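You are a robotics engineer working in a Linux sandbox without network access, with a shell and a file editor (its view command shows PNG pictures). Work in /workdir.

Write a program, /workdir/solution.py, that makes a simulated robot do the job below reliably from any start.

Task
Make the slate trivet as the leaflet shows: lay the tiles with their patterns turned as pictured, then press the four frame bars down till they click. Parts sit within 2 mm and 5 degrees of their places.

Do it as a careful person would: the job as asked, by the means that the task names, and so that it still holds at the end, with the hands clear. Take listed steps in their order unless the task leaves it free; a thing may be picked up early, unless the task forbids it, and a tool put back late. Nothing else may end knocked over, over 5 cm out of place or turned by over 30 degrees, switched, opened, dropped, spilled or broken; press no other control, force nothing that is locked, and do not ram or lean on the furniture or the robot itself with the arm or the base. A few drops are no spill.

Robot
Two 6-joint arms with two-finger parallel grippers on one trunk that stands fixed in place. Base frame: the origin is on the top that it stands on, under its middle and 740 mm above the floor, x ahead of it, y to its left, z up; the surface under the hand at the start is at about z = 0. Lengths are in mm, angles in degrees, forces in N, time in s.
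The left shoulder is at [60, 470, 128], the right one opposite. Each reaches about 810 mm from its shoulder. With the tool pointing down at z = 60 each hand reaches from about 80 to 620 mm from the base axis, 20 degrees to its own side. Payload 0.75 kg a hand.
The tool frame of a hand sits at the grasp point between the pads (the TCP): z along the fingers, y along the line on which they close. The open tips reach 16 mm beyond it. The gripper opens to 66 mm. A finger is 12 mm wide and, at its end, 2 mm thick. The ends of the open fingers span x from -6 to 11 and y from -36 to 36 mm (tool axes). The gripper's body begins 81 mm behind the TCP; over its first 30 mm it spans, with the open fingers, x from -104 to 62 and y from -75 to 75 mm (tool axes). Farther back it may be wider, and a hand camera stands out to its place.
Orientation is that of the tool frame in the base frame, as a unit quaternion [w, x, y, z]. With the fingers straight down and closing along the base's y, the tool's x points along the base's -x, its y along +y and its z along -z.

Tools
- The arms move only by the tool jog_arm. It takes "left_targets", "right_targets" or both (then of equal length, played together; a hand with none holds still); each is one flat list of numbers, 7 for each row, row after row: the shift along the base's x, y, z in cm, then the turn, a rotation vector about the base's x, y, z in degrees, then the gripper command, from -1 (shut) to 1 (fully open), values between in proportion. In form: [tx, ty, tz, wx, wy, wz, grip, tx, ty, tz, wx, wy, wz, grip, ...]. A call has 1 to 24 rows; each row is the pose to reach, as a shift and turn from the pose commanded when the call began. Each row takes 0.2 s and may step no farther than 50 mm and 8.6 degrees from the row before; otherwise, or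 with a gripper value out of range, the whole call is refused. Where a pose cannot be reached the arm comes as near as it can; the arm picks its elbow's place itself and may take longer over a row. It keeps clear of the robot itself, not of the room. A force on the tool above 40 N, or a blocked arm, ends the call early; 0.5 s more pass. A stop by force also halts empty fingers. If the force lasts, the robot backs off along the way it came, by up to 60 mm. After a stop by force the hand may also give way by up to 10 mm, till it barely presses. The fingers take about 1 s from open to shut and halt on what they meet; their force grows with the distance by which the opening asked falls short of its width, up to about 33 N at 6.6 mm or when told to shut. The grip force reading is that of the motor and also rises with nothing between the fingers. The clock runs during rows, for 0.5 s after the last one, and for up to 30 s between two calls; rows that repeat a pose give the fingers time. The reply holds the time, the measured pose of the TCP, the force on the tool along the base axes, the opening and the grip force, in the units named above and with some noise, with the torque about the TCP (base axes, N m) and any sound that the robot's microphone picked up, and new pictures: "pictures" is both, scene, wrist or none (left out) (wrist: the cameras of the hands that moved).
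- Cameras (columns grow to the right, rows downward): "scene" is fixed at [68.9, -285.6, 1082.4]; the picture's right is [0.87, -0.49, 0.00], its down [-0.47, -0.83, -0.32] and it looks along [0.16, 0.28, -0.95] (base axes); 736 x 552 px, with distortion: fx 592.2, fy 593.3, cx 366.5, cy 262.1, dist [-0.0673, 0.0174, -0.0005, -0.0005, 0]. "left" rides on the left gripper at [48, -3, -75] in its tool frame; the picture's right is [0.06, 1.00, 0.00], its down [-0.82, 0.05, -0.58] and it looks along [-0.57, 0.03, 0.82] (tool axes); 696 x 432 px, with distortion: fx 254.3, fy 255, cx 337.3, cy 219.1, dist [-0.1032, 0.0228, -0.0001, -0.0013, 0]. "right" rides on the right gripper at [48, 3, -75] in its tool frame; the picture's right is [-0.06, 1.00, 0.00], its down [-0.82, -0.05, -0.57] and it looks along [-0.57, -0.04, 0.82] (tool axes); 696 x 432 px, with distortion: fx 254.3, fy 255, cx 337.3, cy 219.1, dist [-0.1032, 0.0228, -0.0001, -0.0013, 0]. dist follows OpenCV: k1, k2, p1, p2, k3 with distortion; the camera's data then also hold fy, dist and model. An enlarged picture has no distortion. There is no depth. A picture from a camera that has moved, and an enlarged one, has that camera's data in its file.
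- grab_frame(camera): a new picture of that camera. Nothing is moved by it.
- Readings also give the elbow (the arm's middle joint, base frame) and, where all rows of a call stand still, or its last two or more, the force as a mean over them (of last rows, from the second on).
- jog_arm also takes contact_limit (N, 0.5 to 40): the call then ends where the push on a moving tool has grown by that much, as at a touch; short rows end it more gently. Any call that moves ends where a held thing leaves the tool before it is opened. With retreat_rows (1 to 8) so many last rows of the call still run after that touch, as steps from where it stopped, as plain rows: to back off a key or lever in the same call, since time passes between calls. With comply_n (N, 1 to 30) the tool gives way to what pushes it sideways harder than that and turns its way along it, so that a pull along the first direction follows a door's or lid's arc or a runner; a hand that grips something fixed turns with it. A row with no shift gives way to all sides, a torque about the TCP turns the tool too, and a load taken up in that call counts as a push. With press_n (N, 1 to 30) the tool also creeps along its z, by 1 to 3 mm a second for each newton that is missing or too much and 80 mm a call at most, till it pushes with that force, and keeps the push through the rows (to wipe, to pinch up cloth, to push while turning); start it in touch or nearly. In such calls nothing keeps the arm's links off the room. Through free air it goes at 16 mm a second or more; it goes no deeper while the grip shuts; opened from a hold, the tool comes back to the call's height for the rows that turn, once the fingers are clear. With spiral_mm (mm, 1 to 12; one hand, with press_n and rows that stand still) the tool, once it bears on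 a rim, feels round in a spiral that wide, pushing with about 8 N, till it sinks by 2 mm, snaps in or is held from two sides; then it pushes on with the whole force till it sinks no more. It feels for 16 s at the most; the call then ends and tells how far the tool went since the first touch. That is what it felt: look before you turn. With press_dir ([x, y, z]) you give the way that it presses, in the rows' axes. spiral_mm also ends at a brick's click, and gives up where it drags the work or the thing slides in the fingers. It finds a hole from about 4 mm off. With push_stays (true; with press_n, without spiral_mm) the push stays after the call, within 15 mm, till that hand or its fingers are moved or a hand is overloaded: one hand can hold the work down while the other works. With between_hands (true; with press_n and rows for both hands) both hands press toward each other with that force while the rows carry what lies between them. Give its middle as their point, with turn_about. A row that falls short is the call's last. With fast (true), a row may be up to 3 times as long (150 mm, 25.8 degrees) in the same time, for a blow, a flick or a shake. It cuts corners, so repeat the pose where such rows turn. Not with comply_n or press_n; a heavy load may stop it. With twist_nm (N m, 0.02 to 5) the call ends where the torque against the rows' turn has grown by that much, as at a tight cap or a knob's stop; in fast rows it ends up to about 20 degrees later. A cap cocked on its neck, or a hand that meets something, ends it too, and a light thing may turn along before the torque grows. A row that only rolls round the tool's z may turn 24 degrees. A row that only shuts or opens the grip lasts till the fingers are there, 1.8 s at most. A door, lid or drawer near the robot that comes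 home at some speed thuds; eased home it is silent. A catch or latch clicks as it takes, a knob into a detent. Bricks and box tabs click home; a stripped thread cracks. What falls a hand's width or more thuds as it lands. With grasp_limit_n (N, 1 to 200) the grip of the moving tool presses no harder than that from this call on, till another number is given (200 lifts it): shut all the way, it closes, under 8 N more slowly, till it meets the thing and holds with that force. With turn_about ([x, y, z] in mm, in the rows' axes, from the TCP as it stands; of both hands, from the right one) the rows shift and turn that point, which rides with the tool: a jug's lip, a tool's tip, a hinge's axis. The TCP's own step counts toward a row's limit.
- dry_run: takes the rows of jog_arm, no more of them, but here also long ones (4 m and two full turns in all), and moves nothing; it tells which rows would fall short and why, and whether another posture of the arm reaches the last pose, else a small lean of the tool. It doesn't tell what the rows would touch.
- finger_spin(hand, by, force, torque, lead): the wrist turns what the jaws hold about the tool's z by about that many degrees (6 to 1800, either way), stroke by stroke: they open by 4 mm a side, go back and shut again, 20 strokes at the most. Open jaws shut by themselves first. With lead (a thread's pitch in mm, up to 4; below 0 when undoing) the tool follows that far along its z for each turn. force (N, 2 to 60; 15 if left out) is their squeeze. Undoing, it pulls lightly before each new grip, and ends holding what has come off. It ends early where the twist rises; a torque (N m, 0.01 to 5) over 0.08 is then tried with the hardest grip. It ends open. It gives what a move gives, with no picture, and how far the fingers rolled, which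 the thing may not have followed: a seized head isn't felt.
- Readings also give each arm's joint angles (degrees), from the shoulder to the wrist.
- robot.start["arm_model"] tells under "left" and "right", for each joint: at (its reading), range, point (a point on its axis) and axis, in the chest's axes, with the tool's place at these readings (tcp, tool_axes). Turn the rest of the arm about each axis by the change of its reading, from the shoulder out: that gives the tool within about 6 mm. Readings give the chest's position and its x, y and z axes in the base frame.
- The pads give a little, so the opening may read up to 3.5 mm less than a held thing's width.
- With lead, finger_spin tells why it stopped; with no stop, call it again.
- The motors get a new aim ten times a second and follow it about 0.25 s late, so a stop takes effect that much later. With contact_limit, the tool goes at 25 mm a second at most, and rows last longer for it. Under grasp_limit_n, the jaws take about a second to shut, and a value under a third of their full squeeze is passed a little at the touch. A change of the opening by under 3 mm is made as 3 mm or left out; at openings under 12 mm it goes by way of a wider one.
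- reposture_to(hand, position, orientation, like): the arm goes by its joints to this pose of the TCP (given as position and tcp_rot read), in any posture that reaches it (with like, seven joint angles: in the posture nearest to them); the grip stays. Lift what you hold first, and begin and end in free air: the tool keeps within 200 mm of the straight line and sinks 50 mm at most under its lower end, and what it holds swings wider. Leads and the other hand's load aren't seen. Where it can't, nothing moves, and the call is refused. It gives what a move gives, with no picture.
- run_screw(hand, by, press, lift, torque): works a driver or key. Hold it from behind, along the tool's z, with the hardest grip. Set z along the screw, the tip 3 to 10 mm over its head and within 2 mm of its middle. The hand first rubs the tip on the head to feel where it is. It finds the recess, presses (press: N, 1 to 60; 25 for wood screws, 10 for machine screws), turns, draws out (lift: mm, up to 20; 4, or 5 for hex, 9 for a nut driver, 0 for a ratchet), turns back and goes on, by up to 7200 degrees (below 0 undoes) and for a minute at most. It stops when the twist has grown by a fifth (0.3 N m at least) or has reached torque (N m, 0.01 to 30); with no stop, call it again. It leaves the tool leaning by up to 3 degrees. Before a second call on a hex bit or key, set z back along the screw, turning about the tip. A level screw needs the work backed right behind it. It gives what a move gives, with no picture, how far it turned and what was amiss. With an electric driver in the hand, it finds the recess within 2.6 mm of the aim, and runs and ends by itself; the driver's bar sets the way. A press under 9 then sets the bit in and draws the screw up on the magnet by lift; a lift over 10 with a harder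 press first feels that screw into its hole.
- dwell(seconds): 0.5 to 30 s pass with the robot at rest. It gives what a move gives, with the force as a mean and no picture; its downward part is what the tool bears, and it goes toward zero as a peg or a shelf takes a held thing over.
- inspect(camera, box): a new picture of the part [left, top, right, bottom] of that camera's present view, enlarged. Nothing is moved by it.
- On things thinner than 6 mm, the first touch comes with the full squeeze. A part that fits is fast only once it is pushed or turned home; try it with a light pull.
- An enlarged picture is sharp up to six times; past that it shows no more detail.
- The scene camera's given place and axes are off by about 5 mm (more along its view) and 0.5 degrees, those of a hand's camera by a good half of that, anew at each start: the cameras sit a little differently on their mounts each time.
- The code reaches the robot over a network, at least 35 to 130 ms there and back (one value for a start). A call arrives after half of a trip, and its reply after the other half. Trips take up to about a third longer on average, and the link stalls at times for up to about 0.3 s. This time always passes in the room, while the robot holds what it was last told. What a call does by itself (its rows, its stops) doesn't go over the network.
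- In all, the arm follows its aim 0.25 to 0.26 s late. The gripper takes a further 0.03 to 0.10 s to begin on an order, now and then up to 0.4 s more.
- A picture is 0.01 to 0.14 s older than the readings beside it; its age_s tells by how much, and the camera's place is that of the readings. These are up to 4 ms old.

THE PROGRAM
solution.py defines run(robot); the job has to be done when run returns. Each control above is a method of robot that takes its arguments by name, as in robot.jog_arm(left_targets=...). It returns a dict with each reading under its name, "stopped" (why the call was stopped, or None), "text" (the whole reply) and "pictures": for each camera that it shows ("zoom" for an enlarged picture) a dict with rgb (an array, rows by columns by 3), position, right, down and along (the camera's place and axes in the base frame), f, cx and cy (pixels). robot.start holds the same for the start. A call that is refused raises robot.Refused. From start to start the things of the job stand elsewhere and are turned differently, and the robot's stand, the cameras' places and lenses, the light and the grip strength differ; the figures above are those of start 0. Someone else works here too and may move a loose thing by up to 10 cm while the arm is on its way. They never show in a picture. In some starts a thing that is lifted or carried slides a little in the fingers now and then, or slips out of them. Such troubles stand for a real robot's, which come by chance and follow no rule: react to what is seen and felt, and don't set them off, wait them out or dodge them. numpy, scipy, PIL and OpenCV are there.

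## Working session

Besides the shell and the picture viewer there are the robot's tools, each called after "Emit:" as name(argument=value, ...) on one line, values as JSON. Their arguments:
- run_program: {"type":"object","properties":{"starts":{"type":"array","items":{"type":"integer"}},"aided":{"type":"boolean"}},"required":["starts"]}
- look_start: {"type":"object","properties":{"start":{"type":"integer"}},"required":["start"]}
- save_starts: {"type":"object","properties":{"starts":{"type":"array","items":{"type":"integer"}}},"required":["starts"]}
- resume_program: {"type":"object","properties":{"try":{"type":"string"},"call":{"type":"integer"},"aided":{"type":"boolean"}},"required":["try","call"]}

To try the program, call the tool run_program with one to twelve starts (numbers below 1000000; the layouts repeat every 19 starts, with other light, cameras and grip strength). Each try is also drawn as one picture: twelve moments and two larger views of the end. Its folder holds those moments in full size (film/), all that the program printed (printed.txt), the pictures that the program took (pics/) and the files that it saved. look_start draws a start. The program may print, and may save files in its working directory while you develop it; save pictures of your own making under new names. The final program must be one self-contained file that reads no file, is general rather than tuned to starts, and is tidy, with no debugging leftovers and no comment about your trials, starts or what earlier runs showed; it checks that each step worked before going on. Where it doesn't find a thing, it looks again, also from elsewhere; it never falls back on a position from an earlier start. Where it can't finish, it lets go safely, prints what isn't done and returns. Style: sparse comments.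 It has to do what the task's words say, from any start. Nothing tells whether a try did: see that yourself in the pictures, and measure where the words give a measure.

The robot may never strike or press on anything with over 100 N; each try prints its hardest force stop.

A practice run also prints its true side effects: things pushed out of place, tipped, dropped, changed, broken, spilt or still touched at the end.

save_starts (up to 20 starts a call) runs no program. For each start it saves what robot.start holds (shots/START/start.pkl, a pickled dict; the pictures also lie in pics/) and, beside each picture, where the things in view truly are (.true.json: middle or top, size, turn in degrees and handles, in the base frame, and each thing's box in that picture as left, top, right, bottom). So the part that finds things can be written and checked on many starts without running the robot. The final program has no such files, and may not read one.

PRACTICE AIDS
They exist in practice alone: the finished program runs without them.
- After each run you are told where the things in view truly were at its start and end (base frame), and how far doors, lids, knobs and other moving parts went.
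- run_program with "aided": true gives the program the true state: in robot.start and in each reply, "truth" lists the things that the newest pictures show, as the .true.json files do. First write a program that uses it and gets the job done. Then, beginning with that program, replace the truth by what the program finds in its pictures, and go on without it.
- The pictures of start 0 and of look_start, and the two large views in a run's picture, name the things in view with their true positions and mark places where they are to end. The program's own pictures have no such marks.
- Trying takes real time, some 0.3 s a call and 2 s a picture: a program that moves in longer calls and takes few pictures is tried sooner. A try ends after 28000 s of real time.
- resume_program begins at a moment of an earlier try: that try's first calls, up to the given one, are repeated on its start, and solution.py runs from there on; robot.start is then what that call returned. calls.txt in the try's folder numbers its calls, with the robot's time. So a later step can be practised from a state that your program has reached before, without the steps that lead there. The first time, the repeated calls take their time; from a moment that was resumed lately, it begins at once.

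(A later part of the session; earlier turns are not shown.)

Emit:
run_program(starts=[128,129,130,131,132,133,134,135,136,137,138,139])

```text
start 128: the program ran to its end; ended at 1384 s after 719 calls; force stops 0; side effects: none; picture: runs/036_start128/film.png
truly, at the start (base frame, mm): corner tile middle [72.0, 221.0, 11.0], turned 170.0 degrees; rust tile middle [194.0, 322.0, 17.0], turned 133.0 degrees; rust tile middle [207.0, -409.0, 5.0], turned -83.0 degrees; corner tile middle [273.0, -180.0, 17.0], turned -92.0 degrees; gray tile middle [391.0, 251.0, 17.0], turned -164.0 degrees; half sun tile middle [410.0, -329.0, 12.0], turned -4.0 degrees; half sun tile middle [193.0, 180.0, 17.0], turned -89.0 degrees; gray tile middle [193.0, -180.0, 17.0], turned -93.0 degrees; corner tile middle [270.0, -284.0, 17.0], turned 9.0 degrees; rust tile middle [353.0, 180.0, 17.0], turned -88.0 degrees; rust tile middle [353.0, -180.0, 17.0], turned -91.0 degrees; corner tile middle [275.0, 190.0, 17.0], turned -5.0 degrees; long frame bar middle [123.0, 140.0, 18.0], turned -90.0 degrees; long frame bar middle [80.0, -207.0, 15.0], turned -109.0 degrees; short frame bar middle [292.0, 382.0, 16.0], turned -143.0 degrees; short frame bar middle [348.0, -328.0, 18.0], turned -1.0 degrees
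truly, at the end (base frame, mm): corner tile middle [332.0, 77.0, 27.0], turned 180.0 degrees; rust tile middle [332.0, 25.0, 27.0], turned 90.0 degrees; rust tile middle [229.0, -26.0, 27.0], turned -90.0 degrees; corner tile middle [229.0, -77.0, 27.0], turned 0.0 degrees; gray tile middle [282.0, 77.0, 27.0], turned 180.0 degrees; half sun tile middle [280.0, -26.0, 27.0], turned 90.0 degrees; half sun tile middle [281.0, 25.0, 27.0], turned -90.0 degrees; gray tile middle [280.0, -78.0, 27.0], turned -90.0 degrees; corner tile middle [331.0, -78.0, 27.0], turned 90.0 degrees; rust tile middle [230.0, 26.0, 27.0], turned -90.0 degrees; rust tile middle [332.0, -26.0, 27.0], turned -90.0 degrees; corner tile middle [230.0, 76.0, 27.0], turned -90.0 degrees; long frame bar middle [194.0, 0.0, 28.0], turned -90.0 degrees; long frame bar middle [368.0, -1.0, 28.0], turned -90.0 degrees; short frame bar middle [281.0, 113.0, 28.0], turned -90.0 degrees; short frame bar middle [280.0, -113.0, 28.0], turned -90.0 degrees

start 129: the program ran to its end; ended at 1740 s after 878 calls; force stops 0; side effects: none; picture: runs/036_start129/film.png
truly, at the start (base frame, mm): corner tile middle [323.0, 180.0, 17.0], turned 2.0 degrees; rust tile middle [222.0, 283.0, 17.0], turned 23.0 degrees; rust tile middle [312.0, -178.0, 17.0], turned 112.0 degrees; corner tile middle [408.0, -191.0, 17.0], turned 153.0 degrees; gray tile middle [407.0, 283.0, 17.0], turned 69.0 degrees; half sun tile middle [403.0, -262.0, 17.0], turned -178.0 degrees; half sun tile middle [193.0, -58.0, 17.0], turned -75.0 degrees; gray tile middle [243.0, -180.0, 17.0], turned -93.0 degrees; corner tile middle [248.0, -248.0, 17.0], turned -176.0 degrees; rust tile middle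 [179.0, 41.0, 17.0], turned -175.0 degrees; rust tile middle [325.0, -413.0, 5.0], turned 20.0 degrees; corner tile middle [323.0, 262.0, 17.0], turned -86.0 degrees; long frame bar middle [146.0, 218.0, 18.0], turned 79.0 degrees; long frame bar middle [168.0, -231.0, 18.0], turned 81.0 degrees; short frame bar middle [325.0, 335.0, 18.0], turned -90.0 degrees; short frame bar middle [439.0, -360.0, 18.0], turned -130.0 degrees
truly, at the end (base frame, mm): corner tile middle [280.0, 78.0, 27.0], turned -90.0 degrees; rust tile middle [383.0, 28.0, 27.0], turned 0.0 degrees; rust tile middle [384.0, -25.0, 27.0], turned 90.0 degrees; corner tile middle [384.0, -75.0, 27.0], turned 90.0 degrees; gray tile middle [332.0, 78.0, 27.0], turned 90.0 degrees; half sun tile middle [333.0, -24.0, 27.0], turned 90.0 degrees; half sun tile middle [333.0, 27.0, 27.0], turned -90.0 degrees; gray tile middle [333.0, -75.0, 27.0], turned -90.0 degrees; corner tile middle [281.0, -75.0, 27.0], turned 0.0 degrees; rust tile middle [281.0, 27.0, 27.0], turned 180.0 degrees; rust tile middle [281.0, -25.0, 27.0], turned 0.0 degrees; corner tile middle [383.0, 79.0, 27.0], turned -180.0 degrees; long frame bar middle [419.0, 2.0, 28.0], turned 90.0 degrees; long frame bar middle [245.0, 1.0, 28.0], turned 90.0 degrees; short frame bar middle [332.0, 114.0, 28.0], turned -90.0 degrees; short frame bar middle [332.0, -112.0, 28.0], turned -90.0 degrees
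Setback: the left arm was stopped: stopped in row 7 (left hand): the held thing left the tool; the commanded pose is now the measured one.
Setback: the right arm was stopped: stopped in row 13 (right hand): the held thing left the tool; the commanded pose is now the measured one.
Setback: the left arm was stopped: stopped in row 7 (left hand): the held thing left the tool; the commanded pose is now the measured one.

start 130: the program ran to its end; ended at 1617 s after 817 calls; force stops 0; side effects: none; picture: runs/036_start130/film.png
truly, at the start (base frame, mm): corner tile middle [310.0, 193.0, 17.0], turned 13.0 degrees; rust tile middle [293.0, 262.0, 17.0], turned -93.0 degrees; rust tile middle [299.0, -228.0, 17.0], turned 101.0 degrees; corner tile middle [380.0, -173.0, 17.0], turned 14.0 degrees; gray tile middle [453.0, 262.0, 17.0], turned -87.0 degrees; half sun tile middle [505.0, -257.0, 14.0], turned 94.0 degrees; half sun tile middle [174.0, 44.0, 11.0], turned -176.0 degrees; gray tile middle [343.0, -417.0, 5.0], turned -178.0 degrees; corner tile middle [373.0, -262.0, 17.0], turned 88.0 degrees; rust tile middle [384.0, 188.0, 17.0], turned 84.0 degrees; rust tile middle [511.0, -335.0, 12.0], turned 169.0 degrees; corner tile middle [489.0, 177.0, 17.0], turned 103.0 degrees; long frame bar middle [241.0, 146.0, 18.0], turned -90.0 degrees; long frame bar middle [162.0, -169.0, 8.0], turned -83.0 degrees; short frame bar middle [349.0, 385.0, 14.0], turned -66.0 degrees; short frame bar middle [311.0, -330.0, 18.0], turned -94.0 degrees
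truly, at the end (base frame, mm): corner tile middle [331.0, 76.0, 27.0], turned -90.0 degrees; rust tile middle [432.0, 25.0, 27.0], turned -90.0 degrees; rust tile middle [330.0, -27.0, 27.0], turned 90.0 degrees; corner tile middle [330.0, -77.0, 27.0], turned 0.0 degrees; gray tile middle [381.0, 77.0, 27.0], turned -90.0 degrees; half sun tile middle [382.0, -26.0, 27.0], turned 90.0 degrees; half sun tile middle [381.0, 25.0, 27.0], turned -90.0 degrees; gray tile middle [381.0, -78.0, 27.0], turned 180.0 degrees; corner tile middle [432.0, -78.0, 27.0], turned 90.0 degrees; rust tile middle [330.0, 25.0, 27.0], turned 90.0 degrees; rust tile middle [432.0, -27.0, 27.0], turned 180.0 degrees; corner tile middle [433.0, 76.0, 27.0], turned 180.0 degrees; long frame bar middle [294.0, -1.0, 28.0], turned -90.0 degrees; long frame bar middle [469.0, -1.0, 28.0], turned -90.0 degrees; short frame bar middle [381.0, 112.0, 28.0], turned -90.0 degrees; short frame bar middle [381.0, -114.0, 28.0], turned -90.0 degrees
Setback: a pose is out of reach.

start 131: the program ran to its end; ended at 1513 s after 778 calls; force stops 0; side effects: none; picture: runs/036_start131/film.png
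truly, at the start (base frame, mm): corner tile middle [323.0, 230.0, 17.0], turned 2.0 degrees; rust tile middle [243.0, 312.0, 17.0], turned -93.0 degrees; rust tile middle [283.0, -224.0, 17.0], turned -102.0 degrees; corner tile middle [462.0, -211.0, 13.0], turned -133.0 degrees; gray tile middle [403.0, 312.0, 17.0], turned -87.0 degrees; half sun tile middle [342.0, -345.0, 11.0], turned 24.0 degrees; half sun tile middle [243.0, 230.0, 17.0], turned -89.0 degrees; gray tile middle [292.0, -128.0, 17.0], turned 100.0 degrees; corner tile middle [362.0, -227.0, 17.0], turned -135.0 degrees; rust tile middle [426.0, 218.0, 17.0], turned -155.0 degrees; rust tile middle [403.0, -130.0, 17.0], turned -91.0 degrees; corner tile middle [319.0, 341.0, 17.0], turned 135.0 degrees; long frame bar middle [173.0, 190.0, 18.0], turned -90.0 degrees; long frame bar middle [173.0, -90.0, 18.0], turned -90.0 degrees; short frame bar middle [452.0, 376.0, 17.0], turned 94.0 degrees; short frame bar middle [325.0, -285.0, 18.0], turned -90.0 degrees
truly, at the end (base frame, mm): corner tile middle [280.0, 128.0, 27.0], turned -90.0 degrees; rust tile middle [383.0, 77.0, 27.0], turned -90.0 degrees; rust tile middle [281.0, 77.0, 27.0], turned 180.0 degrees; corner tile middle [281.0, -25.0, 27.0], turned 0.0 degrees; gray tile middle [332.0, 128.0, 27.0], turned -90.0 degrees; half sun tile middle [332.0, 26.0, 27.0], turned 90.0 degrees; half sun tile middle [333.0, 77.0, 27.0], turned -90.0 degrees; gray tile middle [332.0, -26.0, 27.0], turned 90.0 degrees; corner tile middle [384.0, -25.0, 27.0], turned 90.0 degrees; rust tile middle [383.0, 26.0, 27.0], turned 180.0 degrees; rust tile middle [280.0, 25.0, 27.0], turned -90.0 degrees; corner tile middle [383.0, 128.0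, 27.0], turned -180.0 degrees; long frame bar middle [420.0, 51.0, 28.0], turned -90.0 degrees; long frame bar middle [245.0, 51.0, 28.0], turned -90.0 degrees; short frame bar middle [332.0, 164.0, 28.0], turned 90.0 degrees; short frame bar middle [332.0, -62.0, 28.0], turned -90.0 degrees
Setback: the right arm was stopped: stopped in row 6 (right hand): the held thing left the tool; the commanded pose is now the measured one.
Setback: the right arm was stopped: stopped in row 6 (right hand): the held thing left the tool; the commanded pose is now the measured one.
Setback: the right arm was stopped: stopped in row 6 (right hand): the held thing left the tool; the commanded pose is now the measured one.

start 132: the program ran to its end; ended at 1677 s after 844 calls; force stops 0; side effects: none; picture: runs/036_start132/film.png
truly, at the start (base frame, mm): corner tile middle [373.0, 230.0, 17.0], turned 2.0 degrees; rust tile middle [312.0, 324.0, 17.0], turned -179.0 degrees; rust tile middle [387.0, -378.0, 5.0], turned -134.0 degrees; corner tile middle [373.0, -130.0, 17.0], turned -92.0 degrees; gray tile middle [476.0, 320.0, 17.0], turned 52.0 degrees; half sun tile middle [418.0, -202.0, 17.0], turned -46.0 degrees; half sun tile middle [293.0, 230.0, 17.0], turned -89.0 degrees; gray tile middle [302.0, -231.0, 17.0], turned 161.0 degrees; corner tile middle [299.0, -339.0, 11.0], turned 9.0 degrees; rust tile middle [453.0, 230.0, 17.0], turned -88.0 degrees; rust tile middle [453.0, -130.0, 17.0], turned -91.0 degrees; corner tile middle [218.0, 359.0, 17.0], turned 35.0 degrees; long frame bar middle [223.0, 190.0, 18.0], turned -90.0 degrees; long frame bar middle [223.0, -90.0, 18.0], turned -90.0 degrees; short frame bar middle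 [470.0, 429.0, 10.0], turned 83.0 degrees; short frame bar middle [472.0, -276.0, 18.0], turned -91.0 degrees
truly, at the end (base frame, mm): corner tile middle [331.0, 126.0, 27.0], turned -90.0 degrees; rust tile middle [331.0, 76.0, 27.0], turned -180.0 degrees; rust tile middle [433.0, 24.0, 27.0], turned -180.0 degrees; corner tile middle [331.0, -27.0, 27.0], turned 0.0 degrees; gray tile middle [381.0, 127.0, 27.0], turned 90.0 degrees; half sun tile middle [382.0, 24.0, 27.0], turned 90.0 degrees; half sun tile middle [382.0, 75.0, 27.0], turned -90.0 degrees; gray tile middle [383.0, -27.0, 27.0], turned -180.0 degrees; corner tile middle [434.0, -27.0, 27.0], turned 90.0 degrees; rust tile middle [433.0, 75.0, 27.0], turned -90.0 degrees; rust tile middle [331.0, 24.0, 27.0], turned -90.0 degrees; corner tile middle [433.0, 127.0, 27.0], turned -180.0 degrees; long frame bar middle [469.0, 50.0, 28.0], turned -90.0 degrees; long frame bar middle [295.0, 50.0, 28.0], turned -90.0 degrees; short frame bar middle [381.0, 163.0, 28.0], turned 90.0 degrees; short frame bar middle [382.0, -63.0, 28.0], turned -90.0 degrees
Setback: the part is not in the hand as it should be.
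Setback: the right arm was stopped: stopped in row 5 (right hand): the held thing left the tool; the commanded pose is now the measured one.
Setback: the left arm was stopped: stopped in row 9 (left hand): the held thing left the tool; the commanded pose is now the measured one.
Setback: the left arm was stopped: stopped in row 18 (left hand): the held thing left the tool; the commanded pose is now the measured one.
Setback: the left arm was stopped: stopped in row 5 (left hand): the held thing left the tool; the commanded pose is now the measured one.

start 133: the program ran to its end; ended at 1552 s after 796 calls; force stops 0; side effects: none; picture: runs/036_start133/film.png
truly, at the start (base frame, mm): corner tile middle [373.0, 180.0, 17.0], turned 2.0 degrees; rust tile middle [283.0, 257.0, 17.0], turned -176.0 degrees; rust tile middle [293.0, -262.0, 17.0], turned -88.0 degrees; corner tile middle [396.0, -187.0, 17.0], turned 114.0 degrees; gray tile middle [474.0, 236.0, 17.0], turned 91.0 degrees; half sun tile middle [442.0, -292.0, 17.0], turned -59.0 degrees; half sun tile middle [209.0, 52.0, 17.0], turned -37.0 degrees; gray tile middle [356.0, -272.0, 17.0], turned -90.0 degrees; corner tile middle [467.0, -371.0, 15.0], turned 74.0 degrees; rust tile middle [464.0, 169.0, 17.0], turned 79.0 degrees; rust tile middle [516.0, -288.0, 11.0], turned -1.0 degrees; corner tile middle [373.0, 262.0, 17.0], turned -86.0 degrees; long frame bar middle [212.0, 289.0, 18.0], turned -94.0 degrees; long frame bar middle [223.0, -140.0, 18.0], turned -90.0 degrees; short frame bar middle [487.0, 363.0, 18.0], turned -116.0 degrees; short frame bar middle [333.0, -419.0, 13.0], turned 32.0 degrees
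truly, at the end (base frame, mm): corner tile middle [330.0, 77.0, 27.0], turned -90.0 degrees; rust tile middle [330.0, 26.0, 27.0], turned -180.0 degrees; rust tile middle [331.0, -25.0, 27.0], turned -90.0 degrees; corner tile middle [434.0, -76.0, 27.0], turned 90.0 degrees; gray tile middle [381.0, 78.0, 27.0], turned -180.0 degrees; half sun tile middle [381.0, -24.0, 27.0], turned 90.0 degrees; half sun tile middle [382.0, 26.0, 27.0], turned -90.0 degrees; gray tile middle [381.0, -76.0, 27.0], turned -90.0 degrees; corner tile middle [331.0, -76.0, 27.0], turned 0.0 degrees; rust tile middle [432.0, 27.0, 27.0], turned 90.0 degrees; rust tile middle [433.0, -24.0, 27.0], turned 0.0 degrees; corner tile middle [432.0, 78.0, 27.0], turned -180.0 degrees; long frame bar middle [469.0, 1.0, 28.0], turned 90.0 degrees; long frame bar middle [294.0, 0.0, 28.0], turned -90.0 degrees; short frame bar middle [381.0, 114.0, 28.0], turned -90.0 degrees; short frame bar middle [382.0, -112.0, 28.0], turned 90.0 degrees
Setback: the right arm was stopped: stopped in row 7 (right hand): the held thing left the tool; the commanded pose is now the measured one.

start 134: the program ran to its end; ended at 1336 s after 700 calls; force stops 0; side effects: none; picture: runs/036_start134/film.png
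truly, at the start (base frame, mm): corner tile middle [273.0, 180.0, 17.0], turned 2.0 degrees; rust tile middle [184.0, 319.0, 17.0], turned -153.0 degrees; rust tile middle [193.0, -262.0, 17.0], turned -88.0 degrees; corner tile middle [229.0, -400.0, 5.0], turned -95.0 degrees; gray tile middle [353.0, 262.0, 17.0], turned -87.0 degrees; half sun tile middle [393.0, -302.0, 17.0], turned 109.0 degrees; half sun tile middle [181.0, 191.0, 17.0], turned 88.0 degrees; gray tile middle [193.0, -180.0, 17.0], turned -93.0 degrees; corner tile middle [283.0, -252.0, 17.0], turned 105.0 degrees; rust tile middle [380.0, 190.0, 17.0], turned 23.0 degrees; rust tile middle [312.0, -398.0, 5.0], turned 28.0 degrees; corner tile middle [273.0, 262.0, 17.0], turned -86.0 degrees; long frame bar middle [118.0, 197.0, 18.0], turned 95.0 degrees; long frame bar middle [123.0, -140.0, 18.0], turned -90.0 degrees; short frame bar middle [353.0, 387.0, 13.0], turned 106.0 degrees; short frame bar middle [310.0, -201.0, 18.0], turned -90.0 degrees
truly, at the end (base frame, mm): corner tile middle [230.0, 76.0, 27.0], turned -90.0 degrees; rust tile middle [229.0, 25.0, 27.0], turned -180.0 degrees; rust tile middle [230.0, -27.0, 27.0], turned -90.0 degrees; corner tile middle [230.0, -78.0, 27.0], turned 0.0 degrees; gray tile middle [280.0, 77.0, 27.0], turned -89.0 degrees; half sun tile middle [281.0, 25.0, 27.0], turned -90.0 degrees; half sun tile middle [281.0, -26.0, 27.0], turned 90.0 degrees; gray tile middle [282.0, -78.0, 27.0], turned -90.0 degrees; corner tile middle [333.0, -77.0, 27.0], turned 90.0 degrees; rust tile middle [332.0, 25.0, 27.0], turned 0.0 degrees; rust tile middle [332.0, -27.0, 27.0], turned 0.0 degrees; corner tile middle [332.0, 76.0, 27.0],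 turned -180.0 degrees; long frame bar middle [368.0, 0.0, 28.0], turned 90.0 degrees; long frame bar middle [194.0, -1.0, 28.0], turned -90.0 degrees; short frame bar middle [280.0, 112.0, 28.0], turned 90.0 degrees; short frame bar middle [281.0, -114.0, 28.0], turned -90.0 degrees

start 135: the program ran to its end; ended at 1591 s after 821 calls; force stops 0; side effects: none; picture: runs/036_start135/film.png
truly, at the start (base frame, mm): corner tile middle [323.0, 230.0, 17.0], turned 2.0 degrees; rust tile middle [243.0, 312.0, 17.0], turned -93.0 degrees; rust tile middle [411.0, -284.0, 17.0], turned -86.0 degrees; corner tile middle [323.0, -130.0, 17.0], turned -92.0 degrees; gray tile middle [428.0, 317.0, 17.0], turned -111.0 degrees; half sun tile middle [403.0, -212.0, 17.0], turned -178.0 degrees; half sun tile middle [243.0, 230.0, 17.0], turned -89.0 degrees; gray tile middle [243.0, -130.0, 17.0], turned -93.0 degrees; corner tile middle [323.0, -212.0, 17.0], turned 88.0 degrees; rust tile middle [392.0, 232.0, 17.0], turned 112.0 degrees; rust tile middle [403.0, -130.0, 17.0], turned -91.0 degrees; corner tile middle [323.0, 312.0, 17.0], turned -86.0 degrees; long frame bar middle [118.0, 220.0, 6.0], turned 90.0 degrees; long frame bar middle [166.0, -120.0, 18.0], turned 93.0 degrees; short frame bar middle [392.0, 402.0, 18.0], turned -84.0 degrees; short frame bar middle [239.0, -313.0, 18.0], turned -110.0 degrees
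truly, at the end (base frame, mm): corner tile middle [279.0, 126.0, 27.0], turned -90.0 degrees; rust tile middle [280.0, 75.0, 27.0], turned -90.0 degrees; rust tile middle [382.0, 24.0, 27.0], turned -90.0 degrees; corner tile middle [280.0, -28.0, 27.0], turned 0.0 degrees; gray tile middle [330.0, 126.0, 27.0], turned -90.0 degrees; half sun tile middle [331.0, 24.0, 27.0], turned 90.0 degrees; half sun tile middle [330.0, 75.0, 27.0], turned -90.0 degrees; gray tile middle [331.0, -28.0, 27.0], turned -180.0 degrees; corner tile middle [383.0, -27.0, 27.0], turned 90.0 degrees; rust tile middle [382.0, 75.0, 27.0], turned 90.0 degrees; rust tile middle [280.0, 23.0, 27.0], turned -90.0 degrees; corner tile middle [381.0, 127.0, 27.0], turned -180.0 degrees; long frame bar middle [418.0, 50.0, 28.0], turned 90.0 degrees; long frame bar middle [244.0, 49.0, 28.0], turned 90.0 degrees; short frame bar middle [330.0, 162.0, 28.0], turned -90.0 degrees; short frame bar middle [331.0, -64.0, 28.0], turned -90.0 degrees
Setback: the right arm was stopped: stopped in row 8 (right hand): the held thing left the tool; the commanded pose is now the measured one.
Setback: the right arm was stopped: stopped in row 6 (right hand): the held thing left the tool; the commanded pose is now the measured one.
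Setback: the right arm was stopped: stopped in row 7 (right hand): the held thing left the tool; the commanded pose is now the measured one.
Setback: the right arm was stopped: stopped in row 13 (right hand): the held thing left the tool; the commanded pose is now the measured one.
Setback: the right arm was stopped: stopped in row 6 (right hand): the held thing left the tool; the commanded pose is now the measured one.

start 136: the program ran to its end; ended at 1714 s after 861 calls; force stops 0; side effects: none; picture: runs/036_start136/film.png
truly, at the start (base frame, mm): corner tile middle [323.0, 130.0, 17.0], turned 2.0 degrees; rust tile middle [243.0, 212.0, 17.0], turned -93.0 degrees; rust tile middle [458.0, -315.0, 13.0], turned -161.0 degrees; corner tile middle [339.0, -232.0, 17.0], turned 2.0 degrees; gray tile middle [403.0, 212.0, 17.0], turned -87.0 degrees; half sun tile middle [242.0, -217.0, 17.0], turned 36.0 degrees; half sun tile middle [243.0, 130.0, 17.0], turned -89.0 degrees; gray tile middle [270.0, -465.0, 5.0], turned -99.0 degrees; corner tile middle [448.0, -392.0, 16.0], turned 4.0 degrees; rust tile middle [431.0, 145.0, 17.0], turned 77.0 degrees; rust tile middle [428.0, -241.0, 17.0], turned 12.0 degrees; corner tile middle [323.0, 212.0, 17.0], turned -86.0 degrees; long frame bar middle [173.0, 90.0, 18.0], turned -90.0 degrees; long frame bar middle [151.0, -200.0, 18.0], turned -91.0 degrees; short frame bar middle [392.0, 289.0, 18.0], turned 75.0 degrees; short frame bar middle [262.0, -385.0, 18.0], turned 88.0 degrees
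truly, at the end (base frame, mm): corner tile middle [280.0, 26.0, 27.0], turned -90.0 degrees; rust tile middle [280.0, -24.0, 27.0], turned -90.0 degrees; rust tile middle [279.0, -76.0, 27.0], turned -180.0 degrees; corner tile middle [279.0, -127.0, 27.0], turned 0.0 degrees; gray tile middle [330.0, 27.0, 27.0], turned -90.0 degrees; half sun tile middle [331.0, -76.0, 27.0], turned 90.0 degrees; half sun tile middle [331.0, -24.0, 27.0], turned -90.0 degrees; gray tile middle [331.0, -127.0, 27.0], turned -90.0 degrees; corner tile middle [382.0, -127.0, 27.0], turned 90.0 degrees; rust tile middle [383.0, -25.0, 27.0], turned 0.0 degrees; rust tile middle [382.0, -75.0, 27.0], turned 0.0 degrees; corner tile middle [382.0, 27.0, 27.0], turned -180.0 degrees; long frame bar middle [244.0, -50.0, 28.0], turned -90.0 degrees; long frame bar middle [418.0, -50.0, 28.0], turned -90.0 degrees; short frame bar middle [331.0, 63.0, 28.0], turned 90.0 degrees; short frame bar middle [331.0, -163.0, 28.0], turned 90.0 degrees
Setback: the right arm was stopped: stopped in row 7 (right hand): the held thing left the tool; the commanded pose is now the measured one.

start 137: the program ran to its end; ended at 1473 s after 752 calls; force stops 0; side effects: none; picture: runs/036_start137/film.png
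truly, at the start (base frame, mm): corner tile middle [323.0, 180.0, 17.0], turned 2.0 degrees; rust tile middle [179.0, 5.0, 17.0], turned 18.0 degrees; rust tile middle [318.0, -404.0, 5.0], turned 93.0 degrees; corner tile middle [271.0, -329.0, 17.0], turned 174.0 degrees; gray tile middle [416.0, 252.0, 17.0], turned -6.0 degrees; half sun tile middle [423.0, -283.0, 17.0], turned 39.0 degrees; half sun tile middle [243.0, 180.0, 17.0], turned -89.0 degrees; gray tile middle [347.0, -171.0, 17.0], turned -4.0 degrees; corner tile middle [259.0, -253.0, 17.0], turned 116.0 degrees; rust tile middle [403.0, 180.0, 17.0], turned -88.0 degrees; rust tile middle [420.0, -183.0, 17.0], turned -110.0 degrees; corner tile middle [239.0, 295.0, 17.0], turned -24.0 degrees; long frame bar middle [161.0, 233.0, 18.0], turned -86.0 degrees; long frame bar middle [137.0, -151.0, 17.0], turned 65.0 degrees; short frame bar middle [372.0, 337.0, 18.0], turned -108.0 degrees; short frame bar middle [420.0, -341.0, 18.0], turned -90.0 degrees
truly, at the end (base frame, mm): corner tile middle [280.0, 78.0, 27.0], turned -90.0 degrees; rust tile middle [281.0, 27.0, 27.0], turned 0.0 degrees; rust tile middle [281.0, -25.0, 27.0], turned 90.0 degrees; corner tile middle [281.0, -75.0, 27.0], turned 0.0 degrees; gray tile middle [332.0, 79.0, 27.0], turned 0.0 degrees; half sun tile middle [333.0, -24.0, 27.0], turned 90.0 degrees; half sun tile middle [332.0, 27.0, 27.0], turned -90.0 degrees; gray tile middle [333.0, -75.0, 27.0], turned 0.0 degrees; corner tile middle [384.0, -75.0, 27.0], turned 90.0 degrees; rust tile middle [384.0, 28.0, 27.0], turned -90.0 degrees; rust tile middle [383.0, -25.0, 27.0], turned -90.0 degrees; corner tile middle [383.0, 78.0, 27.0], turned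 -180.0 degrees; long frame bar middle [419.0, 2.0, 28.0], turned 90.0 degrees; long frame bar middle [245.0, 1.0, 28.0], turned 90.0 degrees; short frame bar middle [332.0, 114.0, 28.0], turned -90.0 degrees; short frame bar middle [332.0, -112.0, 28.0], turned -90.0 degrees

start 138: the program ran to its end; ended at 1527 s after 793 calls; force stops 0; side effects: none; picture: runs/036_start138/film.png
truly, at the start (base frame, mm): corner tile middle [323.0, 130.0, 17.0], turned 2.0 degrees; rust tile middle [243.0, 212.0, 17.0], turned -93.0 degrees; rust tile middle [339.0, -440.0, 12.0], turned -29.0 degrees; corner tile middle [323.0, -230.0, 17.0], turned -92.0 degrees; gray tile middle [403.0, 212.0, 17.0], turned -87.0 degrees; half sun tile middle [471.0, -309.0, 11.0], turned 169.0 degrees; half sun tile middle [243.0, 130.0, 17.0], turned -89.0 degrees; gray tile middle [243.0, -230.0, 17.0], turned -93.0 degrees; corner tile middle [387.0, -318.0, 17.0], turned 107.0 degrees; rust tile middle [405.0, 111.0, 17.0], turned 96.0 degrees; rust tile middle [402.0, -250.0, 17.0], turned 180.0 degrees; corner tile middle [323.0, 212.0, 17.0], turned -86.0 degrees; long frame bar middle [173.0, 90.0, 18.0], turned -90.0 degrees; long frame bar middle [173.0, -190.0, 18.0], turned -90.0 degrees; short frame bar middle [226.0, 296.0, 18.0], turned 62.0 degrees; short frame bar middle [325.0, -385.0, 18.0], turned -90.0 degrees
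truly, at the end (base frame, mm): corner tile middle [281.0, 27.0, 27.0], turned -91.0 degrees; rust tile middle [281.0, -24.0, 27.0], turned -90.0 degrees; rust tile middle [280.0, -76.0, 27.0], turned 0.0 degrees; corner tile middle [280.0, -126.0, 27.0], turned 0.0 degrees; gray tile middle [332.0, 27.0, 27.0], turned -90.0 degrees; half sun tile middle [332.0, -75.0, 27.0], turned 90.0 degrees; half sun tile middle [331.0, -24.0, 27.0], turned -90.0 degrees; gray tile middle [331.0, -127.0, 27.0], turned -90.0 degrees; corner tile middle [382.0, -127.0, 27.0], turned 90.0 degrees; rust tile middle [383.0, -25.0, 27.0], turned 90.0 degrees; rust tile middle [382.0, -76.0, 27.0], turned 180.0 degrees; corner tile middle [384.0, 27.0, 27.0], turned 180.0 degrees; long frame bar middle [244.0, -50.0, 28.0], turned -90.0 degrees; long frame bar middle [419.0, -50.0, 28.0], turned -90.0 degrees; short frame bar middle [332.0, 63.0, 28.0], turned 90.0 degrees; short frame bar middle [331.0, -163.0, 28.0], turned -90.0 degrees
Setback: the left arm was stopped: stopped in row 14 (left hand): the held thing left the tool; the commanded pose is now the measured one.

start 139: the program ran to its end; ended at 1751 s after 871 calls; force stops 0; side effects: none; picture: runs/036_start139/film.png
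truly, at the start (base frame, mm): corner tile middle [373.0, 230.0, 17.0], turned 2.0 degrees; rust tile middle [172.0, 305.0, 11.0], turned -95.0 degrees; rust tile middle [293.0, -212.0, 17.0], turned -88.0 degrees; corner tile middle [488.0, -195.0, 17.0], turned 79.0 degrees; gray tile middle [453.0, 312.0, 17.0], turned -87.0 degrees; half sun tile middle [492.0, -307.0, 17.0], turned -9.0 degrees; half sun tile middle [198.0, 89.0, 17.0], turned 142.0 degrees; gray tile middle [293.0, -130.0, 17.0], turned -93.0 degrees; corner tile middle [366.0, -163.0, 17.0], turned 11.0 degrees; rust tile middle [482.0, 246.0, 17.0], turned 91.0 degrees; rust tile middle [453.0, -130.0, 17.0], turned -91.0 degrees; corner tile middle [352.0, 306.0, 17.0], turned -117.0 degrees; long frame bar middle [242.0, 344.0, 18.0], turned 89.0 degrees; long frame bar middle [181.0, -141.0, 8.0], turned -90.0 degrees; short frame bar middle [365.0, 425.0, 16.0], turned -39.0 degrees; short frame bar middle [389.0, -383.0, 8.0], turned 133.0 degrees
truly, at the end (base frame, mm): corner tile middle [331.0, 127.0, 27.0], turned -90.0 degrees; rust tile middle [331.0, 76.0, 27.0], turned -90.0 degrees; rust tile middle [434.0, 25.0, 27.0], turned -90.0 degrees; corner tile middle [434.0, -27.0, 27.0], turned 90.0 degrees; gray tile middle [382.0, 127.0, 27.0], turned -90.0 degrees; half sun tile middle [383.0, 76.0, 27.0], turned -90.0 degrees; half sun tile middle [382.0, 25.0, 27.0], turned 90.0 degrees; gray tile middle [383.0, -26.0, 27.0], turned -90.0 degrees; corner tile middle [330.0, -26.0, 27.0], turned 0.0 degrees; rust tile middle [433.0, 76.0, 27.0], turned 90.0 degrees; rust tile middle [331.0, 24.0, 27.0], turned -90.0 degrees; corner tile middle [433.0, 128.0, 27.0],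 turned -180.0 degrees; long frame bar middle [295.0, 50.0, 28.0], turned 90.0 degrees; long frame bar middle [470.0, 50.0, 28.0], turned -90.0 degrees; short frame bar middle [382.0, 163.0, 28.0], turned -90.0 degrees; short frame bar middle [382.0, -63.0, 28.0], turned -90.0 degrees
Setback: the left arm was stopped: stopped in row 6 (left hand): the held thing left the tool; the commanded pose is now the measured one.
```

```bash
cd /workdir; cmp solution.py runs/036_start139/solution.py && echo same; cat runs/036_*/printed.txt | sed 's/.*the held thing left.*/slip/' | sort | uniq -c; grep -l "held thing left" runs/036_*/printed.txt | wc -l; grep -c "Not done" runs/036_*/printed.txt | grep -vc ":0"; grep -n "open(\|pickle\|truth\|DEV\|dbg" solution.py; ls runs/036_start135/film | tail -4
```

```text
same
      1 Setback: a pose is out of reach.
      1 Setback: the part is not in the hand as it should be.
     19 slip
8
0
08_918s.png
09_1142s.png
10_1340s.png
11_1591s.png
```

View /workdir/runs/036_start135/film.png

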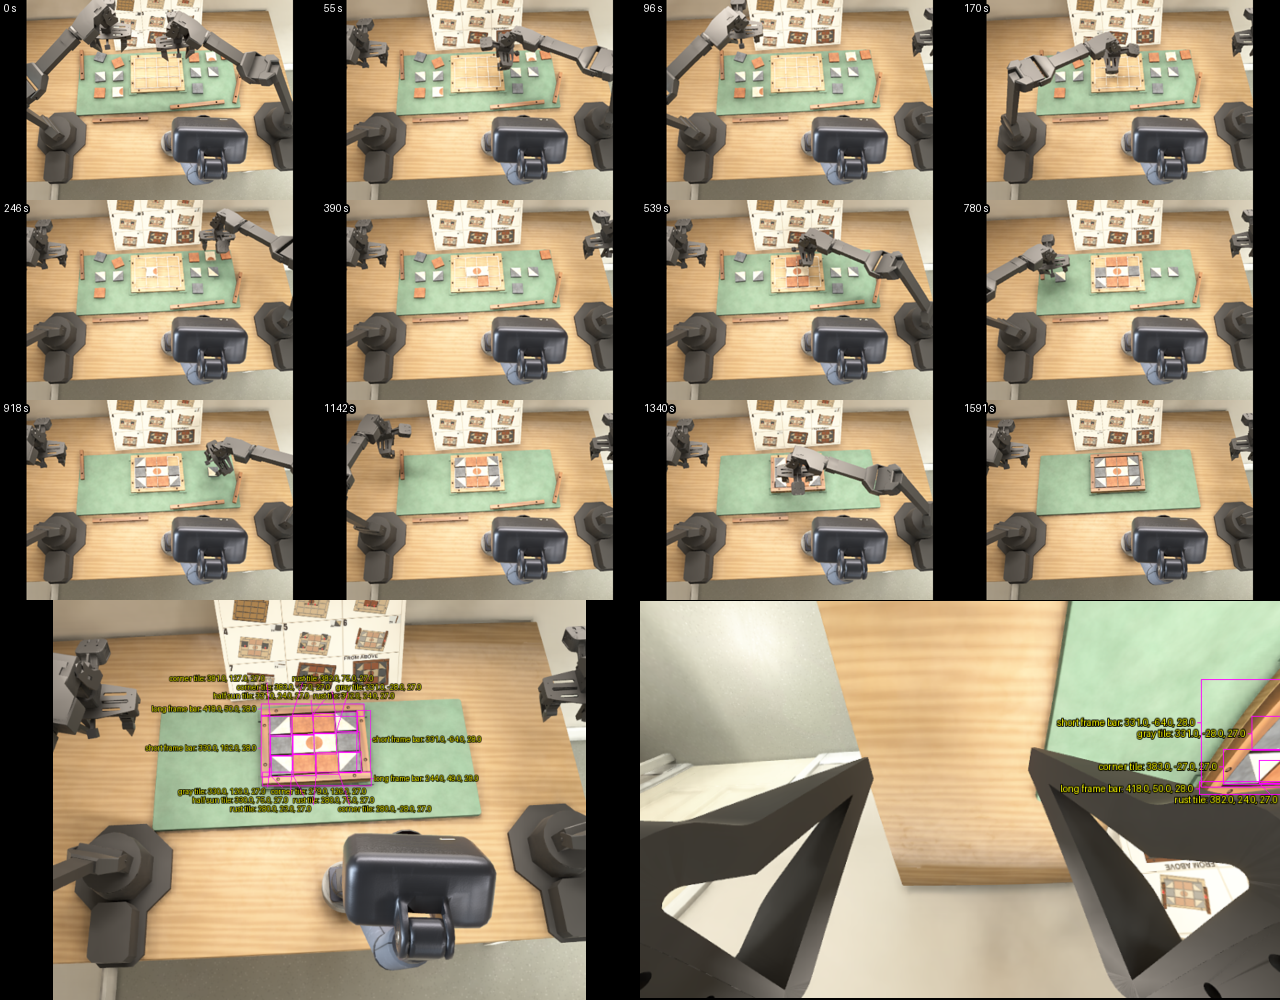

